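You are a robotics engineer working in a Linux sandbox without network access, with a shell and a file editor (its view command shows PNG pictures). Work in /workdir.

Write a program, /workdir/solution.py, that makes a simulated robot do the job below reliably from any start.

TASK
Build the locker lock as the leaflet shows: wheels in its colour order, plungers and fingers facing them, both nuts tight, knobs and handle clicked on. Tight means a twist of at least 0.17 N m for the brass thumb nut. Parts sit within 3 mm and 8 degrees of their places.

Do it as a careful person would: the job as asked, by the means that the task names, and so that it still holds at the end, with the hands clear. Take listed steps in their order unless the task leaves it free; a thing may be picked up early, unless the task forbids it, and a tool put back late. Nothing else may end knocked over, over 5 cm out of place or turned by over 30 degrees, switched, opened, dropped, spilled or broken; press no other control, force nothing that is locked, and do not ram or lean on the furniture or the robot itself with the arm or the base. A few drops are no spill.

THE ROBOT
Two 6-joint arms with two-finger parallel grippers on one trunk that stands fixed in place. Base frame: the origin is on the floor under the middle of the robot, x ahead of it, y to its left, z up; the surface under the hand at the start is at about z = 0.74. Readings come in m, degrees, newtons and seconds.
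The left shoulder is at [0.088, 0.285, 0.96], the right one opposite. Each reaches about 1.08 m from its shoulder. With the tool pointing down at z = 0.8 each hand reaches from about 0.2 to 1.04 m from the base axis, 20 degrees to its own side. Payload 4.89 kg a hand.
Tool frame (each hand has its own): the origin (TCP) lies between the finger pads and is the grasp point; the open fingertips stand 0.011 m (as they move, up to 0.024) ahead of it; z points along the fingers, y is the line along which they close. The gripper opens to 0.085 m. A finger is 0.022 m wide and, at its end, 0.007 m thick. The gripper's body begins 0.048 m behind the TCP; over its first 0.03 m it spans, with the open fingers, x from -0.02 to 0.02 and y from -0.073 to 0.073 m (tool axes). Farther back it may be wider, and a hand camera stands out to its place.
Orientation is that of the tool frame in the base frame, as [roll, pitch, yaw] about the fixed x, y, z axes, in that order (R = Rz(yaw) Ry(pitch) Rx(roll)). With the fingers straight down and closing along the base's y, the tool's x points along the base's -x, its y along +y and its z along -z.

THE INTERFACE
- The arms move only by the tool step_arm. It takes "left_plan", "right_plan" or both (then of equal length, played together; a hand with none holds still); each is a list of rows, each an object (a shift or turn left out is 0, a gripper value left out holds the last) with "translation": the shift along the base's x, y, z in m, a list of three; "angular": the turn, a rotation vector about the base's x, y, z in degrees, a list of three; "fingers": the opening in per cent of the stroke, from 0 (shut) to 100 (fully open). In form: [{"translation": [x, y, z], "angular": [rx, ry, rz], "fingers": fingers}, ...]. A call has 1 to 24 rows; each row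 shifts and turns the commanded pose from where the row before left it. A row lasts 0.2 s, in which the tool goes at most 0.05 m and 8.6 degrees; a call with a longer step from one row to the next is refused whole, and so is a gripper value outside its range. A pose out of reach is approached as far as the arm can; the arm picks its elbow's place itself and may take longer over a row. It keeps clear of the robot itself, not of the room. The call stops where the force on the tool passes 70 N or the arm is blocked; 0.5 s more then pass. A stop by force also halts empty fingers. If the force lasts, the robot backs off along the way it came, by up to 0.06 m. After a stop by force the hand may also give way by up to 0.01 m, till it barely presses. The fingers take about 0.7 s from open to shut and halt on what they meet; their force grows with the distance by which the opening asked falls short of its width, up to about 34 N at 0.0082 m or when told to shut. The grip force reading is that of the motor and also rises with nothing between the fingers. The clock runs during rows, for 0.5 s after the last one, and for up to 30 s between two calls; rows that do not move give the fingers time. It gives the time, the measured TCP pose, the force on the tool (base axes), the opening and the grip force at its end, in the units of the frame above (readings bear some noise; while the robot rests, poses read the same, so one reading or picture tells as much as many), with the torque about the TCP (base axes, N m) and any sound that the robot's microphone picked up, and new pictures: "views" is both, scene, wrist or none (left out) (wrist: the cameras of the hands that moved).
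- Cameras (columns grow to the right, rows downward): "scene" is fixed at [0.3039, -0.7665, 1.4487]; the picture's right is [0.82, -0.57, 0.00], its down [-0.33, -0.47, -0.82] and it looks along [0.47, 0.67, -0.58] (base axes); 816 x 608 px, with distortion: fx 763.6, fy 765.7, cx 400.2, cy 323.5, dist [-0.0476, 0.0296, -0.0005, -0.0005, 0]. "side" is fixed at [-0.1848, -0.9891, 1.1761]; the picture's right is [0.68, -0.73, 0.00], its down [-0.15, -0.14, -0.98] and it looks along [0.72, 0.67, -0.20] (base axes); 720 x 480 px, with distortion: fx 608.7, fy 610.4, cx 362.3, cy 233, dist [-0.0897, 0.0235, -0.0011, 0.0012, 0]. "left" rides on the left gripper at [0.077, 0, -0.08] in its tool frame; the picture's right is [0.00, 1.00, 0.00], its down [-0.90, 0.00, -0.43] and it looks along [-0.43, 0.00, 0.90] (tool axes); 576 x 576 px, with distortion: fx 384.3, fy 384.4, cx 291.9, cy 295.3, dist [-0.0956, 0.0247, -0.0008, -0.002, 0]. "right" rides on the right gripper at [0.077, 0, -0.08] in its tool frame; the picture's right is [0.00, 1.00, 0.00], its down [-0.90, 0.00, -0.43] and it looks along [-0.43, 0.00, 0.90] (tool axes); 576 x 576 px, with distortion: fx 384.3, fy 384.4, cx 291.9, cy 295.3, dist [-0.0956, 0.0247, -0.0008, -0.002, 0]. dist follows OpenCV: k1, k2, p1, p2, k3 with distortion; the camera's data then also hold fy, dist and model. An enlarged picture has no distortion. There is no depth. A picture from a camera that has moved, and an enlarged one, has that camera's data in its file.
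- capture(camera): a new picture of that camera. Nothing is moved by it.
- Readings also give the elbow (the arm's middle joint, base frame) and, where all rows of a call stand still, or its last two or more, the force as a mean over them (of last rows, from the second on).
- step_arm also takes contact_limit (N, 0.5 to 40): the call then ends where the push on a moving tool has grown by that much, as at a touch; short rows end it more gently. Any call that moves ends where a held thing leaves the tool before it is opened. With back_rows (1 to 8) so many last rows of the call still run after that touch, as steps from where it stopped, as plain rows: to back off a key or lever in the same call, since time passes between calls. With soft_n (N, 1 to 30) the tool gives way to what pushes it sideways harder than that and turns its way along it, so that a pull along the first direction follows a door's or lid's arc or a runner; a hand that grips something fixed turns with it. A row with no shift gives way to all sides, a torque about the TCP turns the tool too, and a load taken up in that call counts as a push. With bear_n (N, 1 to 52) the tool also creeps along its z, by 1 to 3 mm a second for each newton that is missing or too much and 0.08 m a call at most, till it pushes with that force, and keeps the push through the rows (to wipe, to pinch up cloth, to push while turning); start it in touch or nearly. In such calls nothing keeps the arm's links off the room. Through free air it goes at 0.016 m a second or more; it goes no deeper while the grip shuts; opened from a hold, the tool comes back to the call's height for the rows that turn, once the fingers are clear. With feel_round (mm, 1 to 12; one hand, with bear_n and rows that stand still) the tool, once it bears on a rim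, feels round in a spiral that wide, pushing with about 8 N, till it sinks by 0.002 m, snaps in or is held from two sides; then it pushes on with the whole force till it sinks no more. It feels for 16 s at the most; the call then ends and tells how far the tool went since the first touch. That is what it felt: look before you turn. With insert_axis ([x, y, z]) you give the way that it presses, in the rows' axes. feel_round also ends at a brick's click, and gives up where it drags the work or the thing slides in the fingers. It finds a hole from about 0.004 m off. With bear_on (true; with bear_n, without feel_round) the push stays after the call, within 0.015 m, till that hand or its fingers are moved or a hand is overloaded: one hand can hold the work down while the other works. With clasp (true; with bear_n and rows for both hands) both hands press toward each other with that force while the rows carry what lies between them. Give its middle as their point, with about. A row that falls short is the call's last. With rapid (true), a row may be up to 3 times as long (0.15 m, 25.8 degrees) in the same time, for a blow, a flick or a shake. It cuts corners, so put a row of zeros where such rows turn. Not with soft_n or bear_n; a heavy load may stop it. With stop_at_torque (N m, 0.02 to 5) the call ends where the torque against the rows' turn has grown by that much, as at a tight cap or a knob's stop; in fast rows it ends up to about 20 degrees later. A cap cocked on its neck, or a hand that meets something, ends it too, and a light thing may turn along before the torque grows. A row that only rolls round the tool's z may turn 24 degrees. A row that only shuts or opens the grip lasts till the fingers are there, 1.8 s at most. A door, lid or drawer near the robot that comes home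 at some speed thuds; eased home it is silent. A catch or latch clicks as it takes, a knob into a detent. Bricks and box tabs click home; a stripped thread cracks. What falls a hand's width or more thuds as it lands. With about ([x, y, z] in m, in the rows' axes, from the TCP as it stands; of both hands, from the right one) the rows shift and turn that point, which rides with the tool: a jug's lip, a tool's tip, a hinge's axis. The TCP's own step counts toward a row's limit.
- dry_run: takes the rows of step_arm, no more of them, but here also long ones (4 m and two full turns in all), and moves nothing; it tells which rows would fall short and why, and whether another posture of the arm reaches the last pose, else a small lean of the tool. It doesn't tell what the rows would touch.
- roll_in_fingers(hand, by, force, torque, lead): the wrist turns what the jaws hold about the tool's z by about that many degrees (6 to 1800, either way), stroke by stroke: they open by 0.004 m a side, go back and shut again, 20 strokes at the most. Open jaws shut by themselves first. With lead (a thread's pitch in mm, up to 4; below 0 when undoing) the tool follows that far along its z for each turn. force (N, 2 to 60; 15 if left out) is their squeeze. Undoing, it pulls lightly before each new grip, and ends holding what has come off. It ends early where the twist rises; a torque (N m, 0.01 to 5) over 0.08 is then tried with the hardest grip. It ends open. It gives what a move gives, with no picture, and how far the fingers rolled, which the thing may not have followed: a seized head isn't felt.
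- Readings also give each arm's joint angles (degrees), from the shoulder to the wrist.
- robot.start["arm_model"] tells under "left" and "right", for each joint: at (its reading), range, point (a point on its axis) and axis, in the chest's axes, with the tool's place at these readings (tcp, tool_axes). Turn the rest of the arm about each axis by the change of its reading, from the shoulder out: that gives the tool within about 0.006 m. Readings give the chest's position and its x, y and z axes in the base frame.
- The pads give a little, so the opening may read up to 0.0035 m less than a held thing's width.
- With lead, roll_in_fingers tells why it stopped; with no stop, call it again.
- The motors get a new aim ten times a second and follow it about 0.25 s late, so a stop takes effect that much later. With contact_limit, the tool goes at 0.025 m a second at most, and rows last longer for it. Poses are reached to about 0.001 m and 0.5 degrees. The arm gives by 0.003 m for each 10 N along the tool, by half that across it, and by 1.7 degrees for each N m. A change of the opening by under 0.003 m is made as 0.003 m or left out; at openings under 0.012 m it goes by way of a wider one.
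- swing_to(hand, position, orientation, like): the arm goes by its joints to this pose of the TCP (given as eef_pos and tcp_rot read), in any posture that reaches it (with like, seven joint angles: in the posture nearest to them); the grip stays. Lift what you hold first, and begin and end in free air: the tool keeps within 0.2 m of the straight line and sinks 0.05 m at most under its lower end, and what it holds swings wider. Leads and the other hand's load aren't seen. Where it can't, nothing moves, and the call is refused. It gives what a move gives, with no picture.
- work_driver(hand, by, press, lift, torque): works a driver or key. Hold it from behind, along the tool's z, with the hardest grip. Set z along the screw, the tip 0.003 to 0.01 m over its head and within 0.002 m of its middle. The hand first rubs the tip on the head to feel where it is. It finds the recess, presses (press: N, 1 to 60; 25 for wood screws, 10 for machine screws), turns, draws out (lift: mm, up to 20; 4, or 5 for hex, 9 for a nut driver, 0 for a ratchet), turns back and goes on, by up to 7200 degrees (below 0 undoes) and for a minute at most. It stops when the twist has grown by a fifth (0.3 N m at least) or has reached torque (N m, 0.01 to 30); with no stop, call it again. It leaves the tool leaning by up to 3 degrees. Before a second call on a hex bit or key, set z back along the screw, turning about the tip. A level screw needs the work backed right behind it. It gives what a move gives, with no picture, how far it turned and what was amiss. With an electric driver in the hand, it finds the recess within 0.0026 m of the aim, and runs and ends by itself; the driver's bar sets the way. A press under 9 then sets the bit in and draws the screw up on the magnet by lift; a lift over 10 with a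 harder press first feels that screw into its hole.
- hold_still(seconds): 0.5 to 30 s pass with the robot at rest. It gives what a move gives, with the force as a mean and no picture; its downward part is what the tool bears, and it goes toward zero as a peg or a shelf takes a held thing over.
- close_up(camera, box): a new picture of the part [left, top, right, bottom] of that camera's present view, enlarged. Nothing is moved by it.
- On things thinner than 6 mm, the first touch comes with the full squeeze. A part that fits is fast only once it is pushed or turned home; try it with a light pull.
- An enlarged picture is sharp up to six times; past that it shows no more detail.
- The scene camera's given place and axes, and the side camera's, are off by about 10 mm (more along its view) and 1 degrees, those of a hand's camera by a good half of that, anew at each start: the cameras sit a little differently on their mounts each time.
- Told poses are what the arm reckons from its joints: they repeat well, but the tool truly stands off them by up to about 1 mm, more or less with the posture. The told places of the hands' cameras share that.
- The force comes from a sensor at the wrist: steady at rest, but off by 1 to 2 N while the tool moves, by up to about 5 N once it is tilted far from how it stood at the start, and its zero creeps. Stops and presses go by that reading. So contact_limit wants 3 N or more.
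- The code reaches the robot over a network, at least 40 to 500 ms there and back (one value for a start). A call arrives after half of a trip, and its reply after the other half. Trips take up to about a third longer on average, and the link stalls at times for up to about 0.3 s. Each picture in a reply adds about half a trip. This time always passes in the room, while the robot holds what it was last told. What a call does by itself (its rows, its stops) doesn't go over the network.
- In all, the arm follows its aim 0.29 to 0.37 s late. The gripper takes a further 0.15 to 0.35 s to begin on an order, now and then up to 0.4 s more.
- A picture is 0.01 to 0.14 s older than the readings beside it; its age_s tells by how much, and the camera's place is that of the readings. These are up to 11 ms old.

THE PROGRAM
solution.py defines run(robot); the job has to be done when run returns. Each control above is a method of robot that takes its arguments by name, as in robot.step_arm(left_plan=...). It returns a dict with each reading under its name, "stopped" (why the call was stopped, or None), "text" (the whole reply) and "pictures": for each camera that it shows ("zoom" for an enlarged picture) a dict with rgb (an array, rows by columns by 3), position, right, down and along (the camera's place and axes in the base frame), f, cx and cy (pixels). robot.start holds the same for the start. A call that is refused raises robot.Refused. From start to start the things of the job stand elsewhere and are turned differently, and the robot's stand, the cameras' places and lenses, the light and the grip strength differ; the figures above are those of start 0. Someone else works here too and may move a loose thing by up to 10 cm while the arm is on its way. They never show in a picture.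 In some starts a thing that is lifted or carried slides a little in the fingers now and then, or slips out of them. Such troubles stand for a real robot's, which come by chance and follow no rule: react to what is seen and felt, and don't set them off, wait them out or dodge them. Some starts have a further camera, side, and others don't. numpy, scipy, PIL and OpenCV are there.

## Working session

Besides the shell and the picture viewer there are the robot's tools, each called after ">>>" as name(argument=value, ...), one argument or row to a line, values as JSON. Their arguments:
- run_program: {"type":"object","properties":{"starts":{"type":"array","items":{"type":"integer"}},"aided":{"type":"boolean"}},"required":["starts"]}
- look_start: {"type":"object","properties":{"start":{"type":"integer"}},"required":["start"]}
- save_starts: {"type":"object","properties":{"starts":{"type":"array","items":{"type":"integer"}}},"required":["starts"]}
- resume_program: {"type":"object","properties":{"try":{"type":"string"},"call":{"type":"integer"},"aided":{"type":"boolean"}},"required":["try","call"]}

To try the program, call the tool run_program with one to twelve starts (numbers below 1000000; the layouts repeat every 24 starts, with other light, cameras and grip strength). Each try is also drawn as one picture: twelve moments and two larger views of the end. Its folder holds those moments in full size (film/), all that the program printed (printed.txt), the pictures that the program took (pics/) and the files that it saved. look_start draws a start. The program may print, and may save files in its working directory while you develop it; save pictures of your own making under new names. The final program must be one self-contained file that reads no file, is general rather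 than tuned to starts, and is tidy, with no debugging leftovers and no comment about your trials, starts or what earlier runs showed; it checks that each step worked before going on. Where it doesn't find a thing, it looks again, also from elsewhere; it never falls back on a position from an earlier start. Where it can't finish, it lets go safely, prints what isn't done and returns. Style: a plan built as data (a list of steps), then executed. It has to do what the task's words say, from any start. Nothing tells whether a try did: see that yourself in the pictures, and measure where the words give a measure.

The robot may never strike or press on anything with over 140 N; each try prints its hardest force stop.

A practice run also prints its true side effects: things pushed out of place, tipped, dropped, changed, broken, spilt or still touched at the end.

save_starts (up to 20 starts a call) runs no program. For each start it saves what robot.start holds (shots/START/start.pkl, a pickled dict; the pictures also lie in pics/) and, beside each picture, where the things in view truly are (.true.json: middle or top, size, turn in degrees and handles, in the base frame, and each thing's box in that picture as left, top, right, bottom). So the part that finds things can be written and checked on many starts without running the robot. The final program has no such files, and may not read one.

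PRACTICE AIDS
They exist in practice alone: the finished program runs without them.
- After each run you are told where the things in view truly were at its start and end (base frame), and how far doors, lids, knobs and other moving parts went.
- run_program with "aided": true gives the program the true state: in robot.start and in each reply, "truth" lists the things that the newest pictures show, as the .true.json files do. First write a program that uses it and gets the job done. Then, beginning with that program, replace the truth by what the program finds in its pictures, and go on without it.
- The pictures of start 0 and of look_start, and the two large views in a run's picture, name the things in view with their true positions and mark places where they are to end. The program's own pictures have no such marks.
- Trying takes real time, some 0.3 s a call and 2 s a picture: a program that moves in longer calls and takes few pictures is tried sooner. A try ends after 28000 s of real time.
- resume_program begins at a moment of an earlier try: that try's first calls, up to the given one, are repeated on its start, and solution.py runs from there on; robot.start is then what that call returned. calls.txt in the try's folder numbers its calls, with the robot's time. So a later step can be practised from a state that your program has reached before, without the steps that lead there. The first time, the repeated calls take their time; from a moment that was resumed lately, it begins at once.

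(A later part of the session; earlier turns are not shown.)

```bash
cd /workdir; cat src/j_steps.py; cat src/i_work.py
```

```text
# ---------------------------------------------------------------- the plan

MOST_TRIES = 18


@dataclass
class Fit:
    """One part to fit: where it belongs on the base, how far it slides on, and how it is made fast. See Place."""
    name: str
    seat: tuple
    depth: float
    finish: str = "seat"
    lean: float = 30.0
    fall: float = 0.0
    proud: float = 0.0
    part: Part = None  # the one that was used
    tries: int = 0
    setbacks: int = 0

    @property
    def done(self):
        return bool(self.part and self.part.fitted)


@dataclass
class Review:
    """A second look at fitted parts, which later steps might have disturbed; it undoes the step of one that is off."""
    name: str
    shapes: tuple
    done: bool = False
    tries: int = 0
    setbacks: int = 0


def build_plan(colours):
    """The leaflet's panels in their order, with the wheels' colours as read from it."""
    return [
        *(Fit("spacer", (x, 0, FLOOR), 38) for x in STUDS_X),
        *(Fit("collar", (x, 0, FLOOR), 30) for x in WHEELS_X),
        *(Fit(f"{colour} wheel", (x, 0, 31), 21) for colour, x in zip(colours, WHEELS_X)),
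        *(Fit("click spring", (x, SOCKETS_Y + 0.3, FLOOR), 6) for x in WHEELS_X),
        Fit("cam", (CAM_X, 0, FLOOR), 30),
        Fit("fence", (WHEELS_X[1], FENCE_Y, FLOOR), 16),
        Review("the check of the inner parts", (WHEEL, SPRING, CAM, FENCE)),
        Fit("cover", (0, 0, 42), 19, lean=50, fall=7),
        *(Fit("nut", (x, 0, 48), 12, "screw", lean=0, proud=6.3) for x in STUDS_X),
        Fit("handle", (CAM_X, 0, 50.5), 11, "click", lean=12, proud=1.3),
        *(Fit("knob", (x, 0, 50), 11, "click", lean=12, proud=1.3) for x in WHEELS_X),
        Review("the check of the knobs and the handle", (HANDLE, KNOB)),
    ]


class Job:
    """Looks the table over and then carries the plan out, step by step."""

    def __init__(self, robot):
        self.arms = [Arm(robot, "left"), Arm(robot, "right")]
        self.bench = Bench()
        self.lookout = Lookout(self.bench, self.arms)
        self.plan = []

    @staticmethod
    def insist(action, *arguments):
        for _ in range(3):
            try:
                return action(*arguments)
            except Setback as setback:
                print("SETBACK", setback)  #D
                why = setback
        raise Stuck(why)

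    def prepare(self):
        lookout, (left, right) = self.lookout, self.arms
        for action, arm in ((lookout.find_base, right), (lookout.calibrate, right), (lookout.calibrate, left),
                            (lookout.find_table, left), (lookout.read_leaflet, left)):
            self.insist(action, arm)
        self.plan = build_plan(lookout.colours)
        self.bench.wanted = [KINDS[step.name] for step in self.plan if isinstance(step, Fit)]
        self.insist(lookout.survey)

    def execute(self):
        """Works on the first step that is not done, till there is none."""
        actions = {Fit: self.fit, Review: self.review}
        while step := next((step for step in self.plan if not step.done), None):
            save_state("s%d" % self.plan.index(step) + "x" * bool(step.tries), self.lookout)  #D
            if step.tries == MOST_TRIES:
                raise Stuck(f"{MOST_TRIES} tries at one step came to nothing")
            step.tries += 1
            try:
                actions[type(step)](step)
            except Setback:
                print("SETBACK", __import__("sys").exc_info()[1])  #D
                step.setbacks += 1

    def fit(self, step):
        """Makes one move towards having a part of the step's kind in its place; one that lies on the base goes first."""
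        bench, kind = self.bench, KINDS[step.name]
        goal = Place(bench.base @ pose(step.seat), step.depth, step.lean, step.fall, step.proud, step.finish)
        if kind in bench.missing():
            self.lookout.seek(kind)
        parts = sorted(bench.loose(kind), key=lambda part: apart(part.at, goal.at))
        parts = [part for part in parts if bench.over_base(part.middle)][:1] or parts
        if step.finish == "seat" and (np.abs(goal.misfit(parts[0])) < (1.8, 1.5, 3)).all():
            step.part, parts[0].at, parts[0].fitted = parts[0], goal.at, True
            return
        moves = [move for part in parts if (move := next_move(bench, self.arms, part, goal, step.setbacks))]
        if not moves:
            bench.lose(parts[0])
            raise (Stuck if step.setbacks > 2 else Setback)(f"no {kind.name} can be gripped")
        move = min(moves, key=lambda m: m.cost + apart(m.part.at, goal.at) / 200)
        print("MOVE", move.part.kind.name, move.arm.name, move.cost, move.place.finish, 180 - lean_of(move.grasp.come), move.grasp.opening, "rough" * move.grasp.rough)  #D
        Handling(self.lookout, move).run()
        step.part = move.part if move.part.fitted else None

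    def review(self, step):
        parts = [part for part in self.bench.parts if part.fitted and part.kind.shape in step.shapes]
        self.lookout.review(parts)
        for other in self.plan:
            if isinstance(other, Fit) and not other.done:
                other.part = None
        step.done = all(part.fitted for part in parts) or step.tries > 2

    def stand_clear(self):
        for arm in self.arms:
            self.insist(self.lookout.travel, arm, arm.rest)


def run(robot):
    job = Job(robot)
    try:
        try:
            job.prepare()
            job.execute()
        finally:
            job.stand_clear()
    except (Stuck, robot.Refused) as why:
        undone = [step.name for step in job.plan if not step.done] if job.plan else ["the whole lock"]
        print(f"Stopped because {why}. Not done: {', '.join(undone) or 'taking the hands away'}.")


# ---------------------------------------------------------------- moving one part

NUT_TORQUE = 0.26  # N m; 0.17 counts as tight
THREAD_LEAD = 1.0
# Where a part that catches is tried, one after the other: along x, along y, and how far its rim is turned.
PECKS = [(0, 0, 0), (0, 0, 0), (0, 0.9, 0), (0, 0, 1.3), (0, 0, -1.3), (0, -0.9, 0), (0.9, 0, 0), (-0.9, 0, 0),
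         (0, 0, 3), (0, 0, -3), *(1.8 * heading(every(60, 30)))]


class Handling:
    """One move of one part, from the last look at it till the hand is clear again."""

    def __init__(self, lookout, move):
        self.lookout, self.bench = lookout, lookout.bench
        self.arm, self.part, self.grasp, self.place = move.arm, move.part, move.grasp, move.place
        self.kind, self.shape = move.part.kind, move.part.kind.shape
        self.grip = inverse(move.grasp.come)  # the part's pose in the tool's frame
        self.support = np.inf  # how well the picture bore that pose out, once it has been measured
        self.on_level = (1.5, 1.5, 0, 0, 0, 3 if self.kind.period else 0)
        self.in_sight = True  # whether the part is known to be where the bench has it

    def tool_for(self, at, over=0.0):
        return raised(at, over) @ inverse(self.grip)

    def height(self):
        """How far the part still is over its place."""
        return (self.arm.tool @ self.grip - self.place.at)[2, 3]

    def holding(self):
        return not self.in_sight and self.arm.opening > 2.5 and self.arm.reading("finger_force") > 10

    def run(self):
        """Makes the move. Come what may, the hand ends empty and clear, and a part that is not in sight counts as lost."""
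        try:
            self.approach()
            origin = Place(self.part.at, fall=10)
            self.take()
            try:
                self.deliver()
            except Setback:
                if self.holding() and apart(self.part.at, origin.at) > 5:
                    self.place = origin
                    self.deliver()
                raise
        finally:
            if not self.in_sight:
                self.withdraw()
                self.bench.lose(self.part)

    def approach(self):
        arm, part, was = self.arm, self.part, self.part.at
        self.lookout.travel(arm, arm.drawn_in(self.tool_for(was) @ pose(-STAND_OFF * UP)), opening=self.grasp.opening)
        self.in_sight = self.lookout.confirm(arm, part)
        if not self.in_sight or apart(part.at, was) > 5 or np.linalg.norm(difference(part.at, was)[3:]) > 10:
            raise Setback(f"the {self.kind.name} is not as it was last seen")

    def take(self):
        """Grips the part and, while it still stands on a known level, measures how it sits in the fingers."""
        arm, part, tool = self.arm, self.part, self.tool_for(self.part.at)
        self.in_sight = False
        if not arm.move(tool @ pose(-40 * UP), tool @ pose(-2 * UP), tool, pace=5, idle=2, contact_limit=6):
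            if np.linalg.norm((arm.tool - tool)[:3, 3]) > 1.5:
                raise Setback(f"the fingers met something on their way to the {self.kind.name}")
            arm.move(raised(arm.tool, 0.8))
        arm.fingers(0)
        if abs(arm.opening - self.grasp.width) > 5 or not self.holding():
            raise Setback(f"the fingers shut to {arm.opening:.0f} mm on the {self.kind.name}")
        self.grip = inverse(self.grasp.held)
        if lean_of(tool @ self.grip) < 0.1 and not self.grasp.rough:
            view = arm.look(around(self.shape, tool @ self.grip, 4))
            aside = view.tool[:3, 1] * (1, 1, 0)
            centred = shifted(tool @ self.grip, aside * (aside @ ((view.tool - tool) @ self.grip)[:3, 3]))
            swing = yaw_of(self.grasp.come @ self.grip)
            starts = [centred @ flat(0, 0, 0, -left) for left in np.linspace(0, swing, int(abs(swing) / 2) + 1)]
            fits = [refine([view], self.shape, start, self.on_level, COARSE if starts[1:] else FINE) for start in starts]
            at = max(fits, key=lambda at: view.support(self.shape, at))
            marked = turned_to_mark(view, self.kind, at) if self.kind.mark else None
            part.at = marked if marked is not None and abs(difference(marked, at)[5]) < 12 else at
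            self.grip, self.support = inverse(view.tool) @ part.at, max(view.support(self.shape, at), 0.7)
            print("  taken", arm.opening, view.support(self.shape, part.at), difference(part.at, centred), marked is not None)  #D

    def deliver(self):
        aside, over, spin = self.place.misfit(self.part)
        turnable = not self.kind.period or abs(spin) * self.shape.radius < 400
        if self.place.finish and aside < 4 and over < self.place.depth - 2 and turnable:
            spins = np.linspace(spin, 0, int(abs(spin) / 8) + 2)[1:]
            self.arm.move(*(self.tool_for(self.place.at @ flat(0, 0, over + 0.3, a)) for a in spins), contact_limit=10)
        else:
            self.carry()
        if not self.lower():
            self.carry()
            if not self.lower(tolerance=3):
                raise Setback(f"the {self.kind.name} does not go down to its place")
        if self.place.finish == "screw":
            self.screw()
        elif self.place.finish == "click":
            self.click()
        standing = not self.grasp.rough and self.height() < 3
        self.let_go()
        if self.place.finish:
            self.inspect()
        else:
            self.in_sight = standing and self.lookout.confirm(self.arm, self.part)

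    def has_slid(self):
        """Looks at the part in the fingers; if it sits otherwise than was thought, takes that over and says so."""
        view = self.arm.look(around(self.shape, self.arm.tool @ self.grip, 8))
        was = view.tool @ self.grip
        print("  held", self.arm.opening, self.support, view.support(self.shape, was))  #D
        if view.support(self.shape, was) > self.support - 0.12:
            return False
        pads = view.tool @ pose(15 * UP)
        axes = np.array([np.cross(view.tool[:3, 1], was[:3, 2]), view.tool[:3, 1], was[:3, 2]])
        spread = (4, 4, 4, 8 * (self.shape is COVER), 8, 8 * bool(self.kind.period))
        fits = [(0.0, was), (0.04, refine([view], self.shape, was, self.on_level, COARSE))]
        reaches = (10, 7, 5, 4, *COARSE) if self.shape.radius > 50 else COARSE
        for x, z, pitch in itertools.product((-4, 0, 4), (-5, 0, 5), (-12, 0, 12)):
            start = pads @ pose((x, 0, z), turn((0, pitch, 0))) @ inverse(pads) @ was
            at = refine([view], self.shape, start, spread, reaches, axes=axes)
            fits.append((0.08 * (self.support < np.inf) + gap_between(self.kind, at, was) / 300, at))
        at = max(fits, key=lambda item: view.support(self.shape, item[1]) - item[0])[1]
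        print("  slid", view.support(self.shape, at), difference(at, was))  #D
        if view.support(self.shape, at) < 0.66 * min(self.support, 0.9):
            if self.place.finish:
                raise Setback(f"the {self.kind.name} cannot be made out in the fingers")
            return False
        self.grip, self.support = inverse(view.tool) @ at, max(view.support(self.shape, at), 0.7)
        return gap_between(self.kind, at, was) > 1.5

    def carry(self):
        """Lifts the part clear and brings it just over where it starts to slide on."""
        arm, part, place = self.arm, self.part, self.place
        hub = next((p for p in self.bench.parts if place.finish == "click" and p.fitted and p.distance(place.at[:3, 3]) < -3), None)
        sunk = -Relief(self.bench.things(but=part), 3).room(arm.tool @ self.grip, self.shape.skin(4))
        try:
            if not arm.move(arm.drawn_in(raised(arm.aim, max(15, sunk + 4))), pace=5, idle=0, contact_limit=15):
                raise Setback(f"the {self.kind.name} did not come up")
            for _ in range(3):
                part.at = arm.aim @ self.grip
                if place.finish and not arm.reaches(self.tool_for(place.at, place.depth), 0.5):
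                    raise Setback(f"the {self.kind.name} cannot be fitted as it is held now")
                over = place.depth + (38 if hub else CLEARANCE)
                self.lookout.travel(arm, arm.drawn_in(self.tool_for(place.at, over)), load=part)
                if not self.holding():
                    raise Setback(f"the {self.kind.name} slipped out of the fingers")
                if self.grasp.rough or not self.has_slid():
                    break
        finally:
            part.at = arm.tool @ self.grip
        if place.finish:
            self.lookout.true_arm(arm, hub)
        arm.move(*(self.tool_for(place.at, place.depth + gap) for gap in (7, 2)), pace=5, idle=2, contact_limit=7)
        print("  aimed", difference(arm.tool @ self.grip, place.at))  #D

    def lower(self, tolerance=1.5):
        """Lets the part down by touch, trying round about if it catches; tells whether it got to its place."""
        arm, place, opening = self.arm, self.place, round(self.arm.opening)
        room = Relief(self.bench.things(but=self.part), 1).room(self.tool_for(place.at), hand_points(opening, opening + 6))
        rest = place.proud + (np.clip(2 - room, 0, place.fall) if room < 0 else 0)
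        pecks = [flat(x, y, 0, np.degrees(rim / self.shape.radius)) for x, y, rim in PECKS if self.kind.period or not rim]
        middle, stalls, lowest = self.grip, 0, self.height()
        while stalls < len(pecks) and self.holding():
            self.grip = middle @ inverse(pecks[stalls])
            if stalls > 1:
                arm.move(raised(arm.tool, 1.5), self.tool_for(place.at, self.height() + 1.5), contact_limit=12)
            arm.move(self.tool_for(place.at, rest - 1), pace=2.5, contact_limit=10 if stalls else 7)
            print("  lowered", difference(arm.tool @ self.grip, place.at), arm.force, stalls)  #D
            if self.height() < rest + 1.5 or not place.finish:
                break
            if self.height() < lowest - 1.2:
                middle, stalls = self.grip, 0
            stalls, lowest = stalls + 1, min(lowest, self.height())
        else:
            self.grip = middle
        if not self.holding():
            raise Setback(f"the {self.kind.name} slipped out of the fingers")
        return self.height() < rest + tolerance or not place.finish

    def screw(self):
        """Runs the nut down and tightens it, with the tool on the stud's axis."""
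        arm, place = self.arm, self.place
        level = self.height() + (place.at @ self.grasp.held)[2, 3]
        on_axis = pose(np.r_[(arm.tool @ self.grip)[:2, 3], level], tool_axes(yaw_of(arm.tool[:3, :3] @ DOWN)))
        if np.linalg.norm(difference(on_axis, arm.tool)) > 2:
            arm.fingers(self.grasp.opening)
            arm.move(on_axis, pace=2, contact_limit=6)
        for _ in range(5):
            tight = arm.screw(1800, NUT_TORQUE, THREAD_LEAD)
            view = arm.look(around(self.shape, place.at, 10))
            gap = max(np.arange(0, place.proud + 2, 0.5), key=lambda gap: view.support(
                self.shape, refine([view], self.shape, raised(place.at, gap), self.on_level, FINE[3:])) - gap / 100)
            print("  screwed", tight, gap, self.height())  #D
            if tight and gap < 2.2:
                return
            if tight:
                arm.screw(-200, NUT_TORQUE, -THREAD_LEAD)
        raise Setback("a nut does not run down tight")

    def click(self):
        """Presses the part home till it is heard to snap or withstands a light pull."""
        arm = self.arm
        for push in (24, 32, 40):
            arm.move(raised(arm.tool, -push), pace=2, contact_limit=push)
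            heard = arm.reply.get("heard", "")
            print("  pressed", heard, self.height(), arm.force)  #D
            arm.lag = np.zeros(6)
            if "snap" in heard or "click" in heard or not arm.move(raised(arm.tool, 8), pace=1, contact_limit=4):
                return
        raise Setback(f"the {self.kind.name} does not click on")

    def let_go(self):
        arm = self.arm
        arm.move(raised(arm.tool, 0.3), idle=0)
        arm.fingers(max(self.grasp.width + 6, arm.opening, 13))
        self.part.at = self.place.at
        arm.move(arm.aim @ pose(-25 * UP), arm.drawn_in(arm.aim @ pose(-STAND_OFF * UP)), pace=14)

    def inspect(self):
        """Checks that the part sits in its place."""
        part, others = self.part, self.bench.things(but=self.part)
        view = self.arm.look(around(self.shape, part.at, 10))
        at = refine([view], self.shape, part.at, self.on_level, screens=others)
        print("  left", difference(at, part.at), view.support(self.shape, at, others))  #D
        if view.support(self.shape, at, others) < 0.5 or apart(at, part.at) > 2:
            raise Setback(f"the {self.kind.name} is not where it was left")
        self.in_sight = part.fitted = True

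    def withdraw(self):
        """Sets down whatever the hand still holds, right where it is, and backs away."""
        arm = self.arm
        if self.holding():
            arm.move(raised(arm.tool, TABLE_Z + 10 - arm.tool[2, 3]), pace=4, contact_limit=6)
            arm.move(raised(arm.tool, 0.5), idle=0)
            arm.fingers(arm.opening + 10)
        arm.move(arm.drawn_in(arm.tool @ pose(-40 * UP)), pace=10)
```

```bash
cd /workdir; cat src/h_survey.py; cat src/g_plan.py
```

```text
# ---------------------------------------------------------------- looking the table over

CLEARANCE = 11.0


@dataclass
class Stranger:
    """A patch on the table that is not yet accounted for."""
    spot: np.ndarray
    reach: np.ndarray  # half the size of a box that holds the whole thing
    area: float
    kinds: list  # what its colour allows it to be
    plain: bool  # whether it is seen whole and steeply enough to tell


class Lookout:
    """Uses the hand cameras to keep the bench up to date."""

    def __init__(self, bench, arms):
        self.bench, self.arms = bench, arms
        self.colours = None
        self.swerve = 0  # how far the cameras are turned from their usual bearings

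    def detour(self, arm, start, goal, load):
        """The tool's poses at the bends of a way on which its load stays over bare table for as long as it can."""
        clutter = Relief(self.bench.things(but=load), int(min(load.kind.shape.radius, 30)) + 10)
        middle = apply(inverse(start), load.middle)
        first, last = apply(start, middle) * (1, 1, 0), apply(goal, middle) * (1, 1, 0)
        bends = np.array([first, *((x, y * arm.side, 0) for x in range(580, 1000, 35) for y in range(-200, 560, 35))])
        gates = np.array([last, *(last + 115 * heading(np.arange(0, 360, 15)))])

        def cost(a, b):
            cluttered = clutter.under(a + np.linspace(0, 1, 60).reshape(-1, 1, 1, 1) * (b - a)) > TABLE_Z
            length = np.linalg.norm(b - a, axis=-1)
            return length * (1 + 10 * cluttered.mean(0)) + 30 * (length > 0)

        costs = cost(first, bends[:, None]) + cost(bends[:, None], gates) + cost(gates, last)
        bend, gate = np.unravel_index(costs.argmin(), costs.shape)
        spots = np.array([first, bends[bend], gates[gate]])
        gone = np.cumsum(np.linalg.norm(np.diff(spots, axis=0), axis=1))
        turns = [start, *arm.way(start, goal, 10)]
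        level = min(apply(t, middle)[2] for t in (start, goal)) * UP
        return [arm.drawn_in(pose(spot + level, turns[round((len(turns) - 1) * length / (gone[-1] + 1e-6))][:3, :3]) @ pose(-middle))
                for spot, length, chosen in zip(spots[1:], gone, (bend, gate)) if chosen]

    def travel(self, arm, goal, opening=None, load=None):
        """Takes the hand, with the part that it may hold, to a pose, passing over whatever is or may be in the way."""
        for other in self.arms:
            if other is not arm and goal is not arm.rest and apart(other.tool, other.rest) > 20:
                self.travel(other, other.rest)
        start = arm.aim
        points, bends = hand_points(round(arm.opening), round(opening or arm.opening)), [start, goal]
        if load:
            points = np.vstack([points, apply(inverse(start) @ load.at, load.kind.shape.skin(4))])
            bends[1:1] = self.detour(arm, start, goal, load)
        relief, poses = Relief(self.bench.things(but=load), 14, TABLE_Z + 21), []
        for leg in zip(bends, bends[1:]):
            level = min(t[2, 3] for t in leg)
            for _ in range(5):
                ends = [arm.drawn_in(raised(t, max(0.0, level - t[2, 3]))) for t in leg]
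                lack = CLEARANCE - min(relief.room(t, points) for t in [ends[0], *arm.way(*ends, 10)])
                if lack <= 0:
                    break
                level = max(level + lack + 0.5, min(level + 2 * lack, max(t[2, 3] for t in leg)))
            poses += [ends[0], ends[0], ends[1], ends[1]]
        if not arm.move(*poses, goal, opening=opening, pace=30 if load else 46):
            raise Setback(f"the {arm.name} arm was stopped on its way: {arm.reply['stopped']}")

    def hover(self, arm, eye, yaw=0.0, lean=0.0):
        self.travel(arm, arm.eye_at(eye, tool_axes(yaw, lean, bearing(eye - arm.shoulder))), opening=STROKE)

    def find_base(self, arm):
        for y in (50, 200, -100):
            self.hover(arm, np.array([650, y, TABLE_Z + 360]))
            view = arm.look()
            match, at = max((search(view, BASE, [flat(830, y, TABLE_Z + z, yaw) for yaw in range(-130, -49, 2)], 220, 4.0)[0]
                             for z in (-14, 0, 14)), key=lambda item: item[0])
            if match > 0.22:
                self.bench.base = flat(*at[:2, 3], TABLE_Z, yaw_of(at))
                return
        raise Stuck("the lock's base is nowhere to be seen")

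    def calibrate(self, arm):
        """Finds how the camera really sits on the hand, from the finger pads and four views of the base."""
        base, outward = self.bench.base, bearing(self.bench.base[:3, 3] - arm.shoulder)
        self.hover(arm, apply(base, (-20 * arm.side, -200, 340)))
        views = [arm.look()]
        axes = tool_axes(outward + 120, 12, outward)
        self.travel(arm, arm.drawn_in(pose(apply(base, (-40 * arm.side, 0, FLOOR)) - 115 * axes[:, 2], axes)))
        for roll in (0, 120, 120):
            arm.roll(roll)
            views.append(arm.look())

        def placed(x):
            mount = arm.told_mount @ nudged(np.eye(4), x[:6])
            return [inverse(v.tool @ mount) @ nudged(base, x[6:]) for v in views] + [inverse(mount)] * len(views)

        sights = [(v, BASE, 2.0, ()) for v in views]
        rough = fit(sights, placed, (6, 6, 12, 0.5, 0.5, 0.5, 20, 20, 0, 0, 0, 5), np.repeat((16, 12, 8, 6, 4, 3, 2), 2))
        x = rough + fit(sights + [(v, PADS, 0.25, ()) for v in views], lambda x: placed(rough + x),
                        (6, 6, 12, 1, 1, 1, 20, 20, 2, 0.2, 0.2, 5), np.repeat((4, 3, 2, 1.5, 1, 0.7, 0.5, 0.3, 0.2), 2))
        if np.mean([v.support(BASE, v.camera @ at) for v, at in zip(views, placed(x))]) < 0.65 or abs(x[8]) > 4:
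            raise Setback(f"the {arm.name} camera's pictures do not agree")
        print(arm.name, "calibration", x)  #D
        arm.mount, arm.doubt = arm.told_mount @ nudged(np.eye(4), x[:6]), 1.5
        if BASE not in self.bench.fixtures:
            self.bench.base = self.bench.table = self.bench.fixtures[BASE] = nudged(base, x[6:] * (1, 1, 0, 0, 0, 1))
        arm.offset = arm.offset + (self.bench.base - nudged(base, x[6:]))[:3, 3]

    def true_arm(self, arm, part=None):
        """Corrects the arm's reckoning in its present posture by a look at a fitted part, or else at the base."""
        shape, at = (part.kind.shape, part.at) if part else (BASE, self.bench.base)
        view = arm.look(around(shape, at, 0) if part else None)
        screens = [(p.kind.shape, p.at) for p in self.bench.parts if p is not part]
        seen = refine([view], shape, at, (3, 3, 0, 0, 0, 0), COARSE[2:], screens, 0.7 if part else 1.5)
        print("  hub" if part else "  base", difference(seen, at)[:2], view.support(shape, seen, screens))  #D
        if view.support(shape, seen, screens) > 0.6:
            arm.offset = arm.offset + 0.85 * (at - seen)[:3, 3]

    def find_table(self, arm):
        """The wall runs along the table's left edge, where the left arm has to mind it."""
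        self.hover(arm, apply(self.bench.base, (-300, -300, 360)), yaw=30)
        view = arm.look()
        table = refine([view], TABLE, self.bench.table, (80, 80, 0, 0, 0, 0), (40, 20, 10, 5, 3), step=2.0)
        print("table", table[:3, 3], view.support(TABLE, table))  #D
        self.bench.table = table
        arm.wall = table @ flat(TABLE.low[0] - 12, 0, 0, 90)

    def find_leaflet(self, arm):
        for x in (-20, -130, 70):
            self.hover(arm, apply(self.bench.base, (x, -150, 330)), lean=22)
            view, at = arm.look(), self.bench.base @ flat(0, 230, 0) @ LEAFLET_STANCE
            for span in (170, 40, 20):
                at = search(view, LEAFLET, [nudged(at, (0, 0, 0, 0, 0, a)) for a in range(-8, 9, 2)], span, 3.0)[0][1]
            at = refine([view], LEAFLET, at, (20, 20, 0, 0, 0, 5), (10, 6, 4, 4, 3, 2, 2, 1.5, 1), step=2.0)
            print("leaflet", at[:3, 3], view.support(LEAFLET, at))  #D
            if view.support(LEAFLET, at) > 0.5:
                self.bench.fixtures[LEAFLET_STAND] = at @ inverse(LEAFLET_STANCE)
                yield at

    def read_leaflet(self, arm):
        """Takes the wheels' colours from the leaflet's third panel."""
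        for at in self.find_leaflet(arm):
            self.hover(arm, apply(self.bench.base, (0, -130, 330)), lean=44)
            at = refine([arm.look()], LEAFLET, at, (6, 6, 0, 0, 0, 1), (4, 3, 2, 1.5, 1), step=2.0)
            drawn = apply(at, np.array(DRAWN_WHEELS)[:, None] + corners((-3.5, -1, 0), (3.5, 1, 0)))
            seen = np.median(tones(arm.look(drawn.reshape(-1, 3)).colours(drawn)), axis=1)[:, :2]
            print(seen.ravel())  #D
            for order in itertools.permutations(DRAWN_TONES):
                cast = seen - [DRAWN_TONES[colour] for colour in order]
                if np.linalg.norm(cast - cast.mean(0), axis=1).max() < 0.33:
                    self.colours = order
                    return
        raise Stuck("the leaflet cannot be read")

    def strangers(self, view):
        """The patches on the table that look like parts and are none of the known ones, the largest first."""
        on_table = cv2.erode(view.shadow([(TABLE, self.bench.table)], 0), np.ones((15, 15))) > 0
        free = on_table & (view.shadow([(view.hand, view.tool), *self.bench.things()], 4) == 0)
        for uv, tone in sorted(patches(view, free), key=lambda patch: -len(patch[0])):
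            points = view.on_level(uv, TABLE_Z + 10)
            spot = (points.min(0) + points.max(0)) / 2
            area = len(uv) / view.scale(spot) ** 2
            kinds = [kind for kind in KINDS.values() if may_show(kind, tone)]
            if area > 70 and kinds and sample(view.shadow(self.bench.things(), 5), uv).mean() < 0.5:
                margin = 45 if KINDS["cam"] in kinds and abs(tone[2]) < 0.7 and area < 700 else 16
                plain = view.shows(uv).all() and apart(pose(spot), view.camera) < 1.2 * (view.camera[2, 3] - TABLE_Z)
                yield Stranger(spot, np.ptp(points, axis=0) / 2 + (margin, margin, 14), area, kinds, plain)

    def scan(self, arm):
        """Adds the new parts in the camera's view to the bench; gives the strangers that it could not make out."""
        unclear = []
        for s in self.strangers(arm.look()):
            found = s.plain and recognise(arm.look(corners(s.spot - s.reach, s.spot + s.reach)), s.kinds, s.spot, s.area)
            print("  patch", s.spot[:2], round(s.area), found and (found[0].name, found[1][:2, 3], round(yaw_of(found[1]))))  #D
            if not found:
                unclear.append(s)
            elif not self.bench.covers(apply(found[1], found[0].shape.middle)):
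                self.bench.add(*found)
        return unclear

    def stand_over(self, spot, aside=0.0, height=260.0):
        """Brings the nearer arm's camera over a spot, aside of the arm's line by an angle; gives that arm."""
        arm = min(self.arms, key=lambda a: np.linalg.norm(spot - a.shoulder))
        yaw = bearing(spot - arm.shoulder) + aside * arm.side + self.swerve
        self.hover(arm, spot - 0.35 * height * heading(yaw) + height * UP, yaw, lean=8.0)
        return arm

    def survey(self):
        """Scans the whole table, then the unclear spots while parts are missing; gives what stays unclear."""
        unclear = []
        for arm in sorted(self.arms, key=lambda a: -apart(a.tool, a.rest)):
            for x, y, yaw, lean in ((110, -80, 0, 15), (125, -255, 0, 0), (370, -260, 10, 0), (370, -80, 10, 15)):
                self.hover(arm, apply(self.bench.table, (-x * arm.side, y, 360)), yaw * arm.side + self.swerve, lean)
                unclear += self.scan(arm)
        for aside, s in itertools.product((55, -40), unclear):
            if self.bench.missing() & set(s.kinds) and not self.bench.covers(s.spot):
                self.scan(self.stand_over(s.spot, aside))
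        return [s for s in unclear if not self.bench.covers(s.spot)]

    def examine(self, kind, spot, span):
        """Looks from three sides for a part that lies anyhow near a spot, and again if it is off the middle."""
        height = max(210.0, 2 * kind.shape.radius)
        for _ in range(2):
            reach = np.array([span, span, 10]) + kind.shape.radius * np.array([1, 1, 0.3])
            views = [self.stand_over(spot, aside, height).look(corners(spot - reach, spot + reach)) for aside in (-90, 0, 90)]
            evidence, at = locate(views, kind, spot, span, self.bench.things())
            middle = apply(at, kind.shape.middle)
            print("  examine", kind.name, spot, round(span), evidence, middle, lean_of(at), yaw_of(at))  #D
            if evidence < 0.42:
                break
            if evidence > 0.55 and np.linalg.norm((middle - spot)[:2]) < 20:
                self.bench.add(kind, at)
                break
            spot, span = middle, 18

    def examine_all(self, kind, strangers, near, radius):
        """Examines the likely strangers and the base, as far as they are within a radius of a point, till the part is found."""
        along = np.clip(apply(inverse(self.bench.base), near)[0], -135, 135) + np.arange(-270, 271, 90)
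        stretches = [(apply(self.bench.base, (x, 0, 36)), 58) for x in along if abs(x) < 200]
        done = []
        for spots in ([(s.spot, 10 + kind.shape.radius) for s in strangers if kind in s.kinds or self.swerve], stretches):
            for spot, span in sorted(spots, key=lambda item: np.linalg.norm(item[0] - near)):
                fresh = all(np.linalg.norm(spot - other) > 15 for other in done)
                if fresh and kind in self.bench.missing() and np.linalg.norm((spot - near)[:2]) < radius:
                    self.examine(kind, spot, span)
                    done.append(spot)

    def seek(self, kind):
        """Looks for a missing part round where it was last seen, then everywhere, and then again from other sides."""
        near = np.r_[self.bench.last_seen.get(kind, self.bench.base[:, 3])[:2], TABLE_Z]
        for self.swerve in (0, 25, -25):
            strangers = [s for aside in (0, 70) for s in self.strangers(self.stand_over(near, aside, 330).look())]
            self.examine_all(kind, strangers, near, 220)
            if kind in self.bench.missing():
                self.examine_all(kind, self.survey(), near, np.inf)
            if kind not in self.bench.missing():
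                return
        raise Stuck(f"a {kind.name} is nowhere to be found")

    def review(self, parts):
        """Looks at fitted parts from two sides; one that is not true to its place counts as loose or lost again."""
        views = {part: [] for part in parts}
        for arm in sorted(self.arms, key=lambda a: -apart(a.tool, a.rest)):
            self.hover(arm, apply(self.bench.base, (-10 - 60 * arm.side, -70, 300)))
            self.true_arm(arm)
            for part in parts:
                views[part].append(arm.look(around(part.kind.shape, part.at, 8)))
        for part, pair in views.items():
            kind, others = part.kind, self.bench.things(but=part)
            seen = refine(pair, kind.shape, part.at, (2, 2, 2, 0, 0, 3 * bool(kind.period)), COARSE[2:], others)
            marked = [turned_to_mark(view, kind, seen) for view in pair if kind.mark]
            spins = [wrap(yaw_of(at) - yaw_of(seen)) for at in marked if at is not None]
            seen = seen @ flat(0, 0, 0, min(spins, key=abs, default=0))
            off = difference(seen, part.at)
            print("  review", kind.name, off, np.round(spins), [round(v.support(kind.shape, seen, others), 2) for v in pair])  #D
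            if max(view.support(kind.shape, seen, others) for view in pair) < 0.45:
                self.bench.lose(part)
            elif np.linalg.norm(off[:3]) > 2.4 or abs(off[5]) > 4.5:
                part.at, part.fitted = seen, False

    def confirm(self, arm, part):
        """Corrects a loose part's pose from close by; tells whether it is still there."""
        kind, was, others = part.kind, part.at, self.bench.things(but=part)
        view = arm.look(around(kind.shape, was, 12))
        if lean_of(was) < 0.01:
            fits = likely_poses(view, kind, np.r_[part.middle[:2], was[2, 3]], 8)
            at = max(fits, key=lambda item: item[0] - abs(wrap(yaw_of(item[1]) - yaw_of(was))) / 4000)[1]
            period = kind.period or 1e-6
            at = at @ flat(0, 0, 0, period * round(wrap(yaw_of(was) - yaw_of(at)) / period))
        else:
            at = refine([view], kind.shape, was, (2, 2, 0, 0, 0, 0), COARSE[2:], others)
        marked = turned_to_mark(view, kind, at) if kind.mark else None
        part.at = at if marked is None else marked
        print("  confirm", kind.name, view.support(kind.shape, at, others), difference(part.at, was), marked is not None)  #D
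        return view.support(kind.shape, at, others) > 0.5


# ---------------------------------------------------------------- choosing grasps

SPARE = 5.0  # between each open pad and the part
STAND_OFF = 65.0  # how far back the hand waits while it looks at a part
MOST_PITCH = 48
REGRASP_COST = 4.0


@dataclass
class Place:
    """Where a part is to end."""
    at: np.ndarray
    depth: float = 20.0  # how far it comes straight down to get there
    lean: float = 90.0  # the most that the tool may lean
    fall: float = 0.0  # how far it may be left to slide down by itself, where the fingers cannot follow
    proud: float = 0.0  # how far short it comes to rest until it is made fast
    finish: str = None  # how it is fitted; None for a spot on the table

    def misfit(self, part):
        """How far a part stands aside of this place, over it, and turned from it."""
        period = part.kind.period or 360
        spin = (yaw_of(inverse(self.at) @ part.at) + period / 2) % period - period / 2
        return apart(part.at, self.at) + lean_of(part.at) / 4, (part.at - self.at)[2, 3], spin * (not part.kind.reversible)


@dataclass
class Grasp:
    come: np.ndarray  # the tool's pose in the part's frame as the fingers shut
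    held: np.ndarray  # the same while the part is carried
    leave: np.ndarray  # the tool's pose in the place's frame as the fingers open
    width: float
    opening: float
    cost: float
    rough: bool = False  # good only for putting the part on the table, to be looked at anew


@dataclass
class Move:
    cost: float
    part: Part
    arm: Arm
    grasp: Grasp
    place: Place


@functools.lru_cache(None)
def tool_over(hold, top, pitch, cant):
    """The tool's pose over a part's axis, as deep as the hold allows and with the pads' lowest corner close to the axis."""
    tip, half = fingertip(hold.width), hold.width / 2 + SPARE + 7.5
    tool = pose(rotation=turn((0, pitch, 0)) @ DOWN)
    corner = 11 * np.sign(pitch)
    tool = shifted(tool, (corner * (1 - abs(pitch) / 50), 0, 0) - apply(tool, (-corner, 0, tip)))
    canted = pose((max(hold.low, 0) + top) / 2 * UP, turn((cant, 0, 0)))
    lowest = apply(canted @ tool, corners((-11, -half, tip), (11, half, tip)))[:, 2].min()
    return canted @ raised(tool, (hold.low - lowest) / canted[2, 2])


@functools.lru_cache
def upright_grasps(kind):
    """Grasps with which a part can be fitted or set down."""
    grasps, top = [], kind.shape.high[2]
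    for hold in kind.holds:
        for pitch, yaw, along in itertools.product(either_way(*range(0, MOST_PITCH + 1, 6)), hold.bearings, hold.along):
            spot = flat(along, 0, 0, yaw)
            skin = apply(inverse(spot @ tool_over(hold, top, pitch, 0)), kind.shape.skin(3))
            if hand_shape(hold.width + 4).distance(skin).min() < 0.8:
                continue
            for cant, skew in itertools.product(hold.cants, hold.skews):
                come = spot @ flat(0, 0, 0, skew) @ tool_over(hold, top, pitch, cant)
                held = spot @ tool_over(hold, top, pitch, 0 if hold.squares_up else cant)
                opening = (hold.width + 30 * abs(heading(skew)[1])) / heading(skew)[0] + 2 * SPARE
                cost = hold.cost + abs(pitch) / 12 + abs(cant) / 2.5 + abs(skew) / 6 + (along / 22) ** 2
                grasps.append(Grasp(come, held, held, hold.width, opening, cost))
    return grasps


def pinches(part):
    """(tool pose in the part's frame, width, cost) wherever a part, as it lies, offers the pads two opposite faces."""
    skin = part.kind.shape.skin(1.5 if part.kind.shape.radius < 50 else 4)
    skin = apply(part.at, skin)
    centre, lie = skin.mean(0), bearing(part.at[:3, 2 if abs(part.at[2, 2]) < 0.95 else 0])
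    for yaw, pitch, cant in itertools.product(every(15), either_way(0, 18, 32, 42, 50), either_way(0, 20)):
        axes = turn((lie + yaw) * UP) @ turn((cant, 0, 0)) @ turn((0, pitch, 0)) @ DOWN
        points = (skin - centre) @ axes
        for aside in either_way(0, 6, 12, 18):
            x, y, z = points[np.abs(points[:, 0] - aside) < 12.5].T
            rocked = y + 0.15 * np.array([x, -x, z, -z])
            for depth in (6, 9, 13, 18, 24, 31) if len(z) else ():
                tip = z.min() + depth
                between, gripped = y[z < tip + 1.5], rocked[:, (np.abs(x - aside) < 8.5) & (z < tip - 2.5)]
                width = np.ptp(between)
                end = centre + axes @ (aside, between.min() + width / 2, tip)
                if width > 70 or end[2] - np.abs(axes[2]) @ (11, width / 2 + 11, 0) < TABLE_Z + 1:
                    break
                if gripped.size and np.ptp(gripped, axis=1).min() > 0.975 * width - 0.5:
                    tool = pose(end - fingertip(width) * axes[:, 2], axes)
                    yield inverse(part.at) @ tool, width, abs(aside) / 6 + abs(cant) / 8 + 30 / depth


def rough_grasps(part):
    """Grasps of a part that lies anyhow; they leave it just over the table, as nearly upright as the hand can."""
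    grasps, shape = [], part.kind.shape
    hull, camera = shape.hull(), CAMERA_AND_WRIST.hull()
    steady = np.degrees(np.arctan2(shape.solids[0].high[:2].min(), shape.middle[2])) - 9
    for come, width, cost in pinches(part):
        opening = max(round(width + 8), 14)
        hand, axis = np.vstack([camera, hand_shape(opening).hull()]), heading(bearing(come[:3, 2]) + 90)
        for tilt in {max(0.0, 180 - lean_of(come) - most) for most in (34, MOST_PITCH)}:
            end = pose(rotation=turn(tilt * axis))
            foot = apply(end, hull)[:, 2].min()
            drop = max(0.0, foot + 2.5 - apply(end @ come, hand)[:, 2].min())
            grasps.append(Grasp(come, come, raised(end @ come, drop - foot), width, opening,
                                cost + tilt / 10 + drop / 2 + 20 * (tilt > steady), rough=True))
    return grasps


def strain(arm, tools, rise, most_slant=67):
    """What each tool pose costs the arm; infinite where it, or the way up from it, is out of reach."""
    posture = arm.posture(tools)
    sight = (tools[..., :3, :3] @ (arm.mount[:3, 3] - 20 * UP))
    slant = np.degrees(np.arccos(sight[..., 2] / np.linalg.norm(sight, axis=-1)))
    cost = (posture.roll / 160) ** 4 + np.maximum(slant - 42, 0) / 8 + np.maximum(20 - posture.slack, 0) / 12
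    possible = arm.reaches(tools, 4) & arm.reaches(raised(tools, rise), 2.5) & (slant < most_slant) & (lean_of(tools) > 127)
    return np.where(possible, cost, np.inf)


class Planner:
    """Finds a move of one part with one of the given grasps.

    After setbacks it varies its choice, so that the same move is not tried over and over.
    """

    def __init__(self, bench, arms, part, grasps, setbacks=0):
        self.bench, self.arms, self.part, self.grasps, self.setbacks = bench, arms, part, grasps, setbacks
        self.tight, self.wide = (Relief(bench.things(but=part), margin) for margin in (1, 4))
        self.rough = grasps[0].rough
        whim = np.random.default_rng(setbacks).random(len(grasps)) * max(setbacks - 1, 0)
        tools = part.at @ np.array([g.come for g in grasps])
        self.pick_costs = {arm: [g.cost for g in grasps] + whim + strain(arm, tools, 15) for arm in arms}
        self.pick_crowding = functools.lru_cache(None)(self.pick_crowding)

    def crowding(self, tool, *openings):
        hand = hand_points(*(round(opening) for opening in openings))
        if self.wide.room(tool, hand) > 0.9:
            return 0.0
        return 1.5 if self.tight.room(tool, hand) > 0.9 else np.inf

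    def pick_crowding(self, index):
        """What the things round the part add to a grasp's cost; infinite if the hand or the swinging part would hit one."""
        grasp, worst = self.grasps[index], 0.0
        tool = self.part.at @ grasp.come
        swing = yaw_of(grasp.come @ inverse(grasp.held))
        for share in (0.4, 0.7, 1) if abs(swing) > 5 else ():
            swung = pose(tool[:3, 3], turn(share * swing * UP)) @ pose(-tool[:3, 3]) @ self.part.at
            if self.wide.room(swung, self.part.kind.shape.skin(6)) < -2:
                return np.inf
        for back in (0, 12, 25, 45):
            if worst < np.inf:
                worst = max(worst, self.crowding(tool @ pose(-back * UP), grasp.width, grasp.opening))
        return worst

    def move_to(self, place):
        """The cheapest move straight to a place, or None."""
        kind = self.part.kind
        anyhow = self.rough and kind.shape.radius < 40
        yaws = every(45 if anyhow else 15 if kind.reversible else kind.period or 360)
        tools = np.array([place.at @ flat(0, 0, 0, yaw) for yaw in yaws])[:, None] @ np.array([g.leave for g in self.grasps])
        best = None
        for arm in self.arms:
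            costs = self.pick_costs[arm] + strain(arm, tools, place.depth + 8, 90 if self.rough else 67)
            costs[180 - lean_of(tools) > place.lean + 0.5] = np.inf
            for end, index in zip(*np.unravel_index(np.argsort(costs, axis=None), costs.shape)):
                if costs[end, index] >= (best.cost if best else np.inf):
                    break
                grasp, cost = self.grasps[index], costs[end, index] + self.pick_crowding(index)
                if cost < np.inf:
                    cost += self.crowding(raised(tools[end, index], place.fall), grasp.width, grasp.width + 2 * SPARE)
                if cost < (best.cost if best else np.inf):
                    best = Move(cost, self.part, arm, grasp, replace(place, at=tools[end, index] @ inverse(grasp.held)))
        return best

    def free_spots(self, near):
        """Poses on the near half of the table with room all round, the handiest first."""
        roomy = Relief(self.bench.things(but=self.part), 40 if self.rough else 22)
        spots = [self.bench.base @ flat(x, y, 0, yaw) for x in range(-300, 301, 20) for y in range(-290, -100, 20)
                 for yaw in every(30)]
        spots.sort(key=lambda at: apart(at, near) + 0.3 * apart(at, self.part.at) + abs(wrap(yaw_of(at) - yaw_of(near))))
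        free = (at for at in spots if roomy.room(at, self.part.kind.shape.skin(6)) > -0.5)
        return itertools.islice(free, 12 * self.setbacks, None)

    def move_aside(self):
        """The cheapest move to a free spot, or None."""
        moves = [self.move_to(Place(spot)) for spot in itertools.islice(self.free_spots(self.part.at), 0, 700, 61)]
        return min(filter(None, moves), key=lambda move: move.cost + apart(move.place.at, self.part.at) / 100, default=None)

    def move_towards(self, goal):
        """The move straight to the goal or, if that is awkward, to a spot from which it is easy; or None."""
        direct = self.move_to(goal)
        if direct and direct.cost < REGRASP_COST:
            return direct
        for spot in itertools.islice(self.free_spots(goal.at), 0, 300, 5):
            first = self.move_to(Place(spot))
            second = first and Planner(self.bench, self.arms, Part(self.part.kind, spot), self.grasps).move_to(goal)
            if second:
                first.cost += second.cost + REGRASP_COST
                return direct if direct and direct.cost < first.cost else first
        return direct


def next_move(bench, arms, part, goal, setbacks):
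    """A move that brings a part on: towards its goal, else onto its feet at a free spot, else a neighbour out of the way."""
    move = None
    if lean_of(part.at) < 45:
        move = Planner(bench, arms, part, upright_grasps(part.kind), setbacks).move_towards(goal)
    for nearby in sorted(bench.parts, key=lambda p: p.distance(part.middle) + 100 * (p is not part)):
        if not move and not nearby.fitted and nearby.distance(part.middle) < 40 and (grasps := rough_grasps(nearby)):
            move = Planner(bench, arms, nearby, grasps, setbacks).move_aside()
    return move
```

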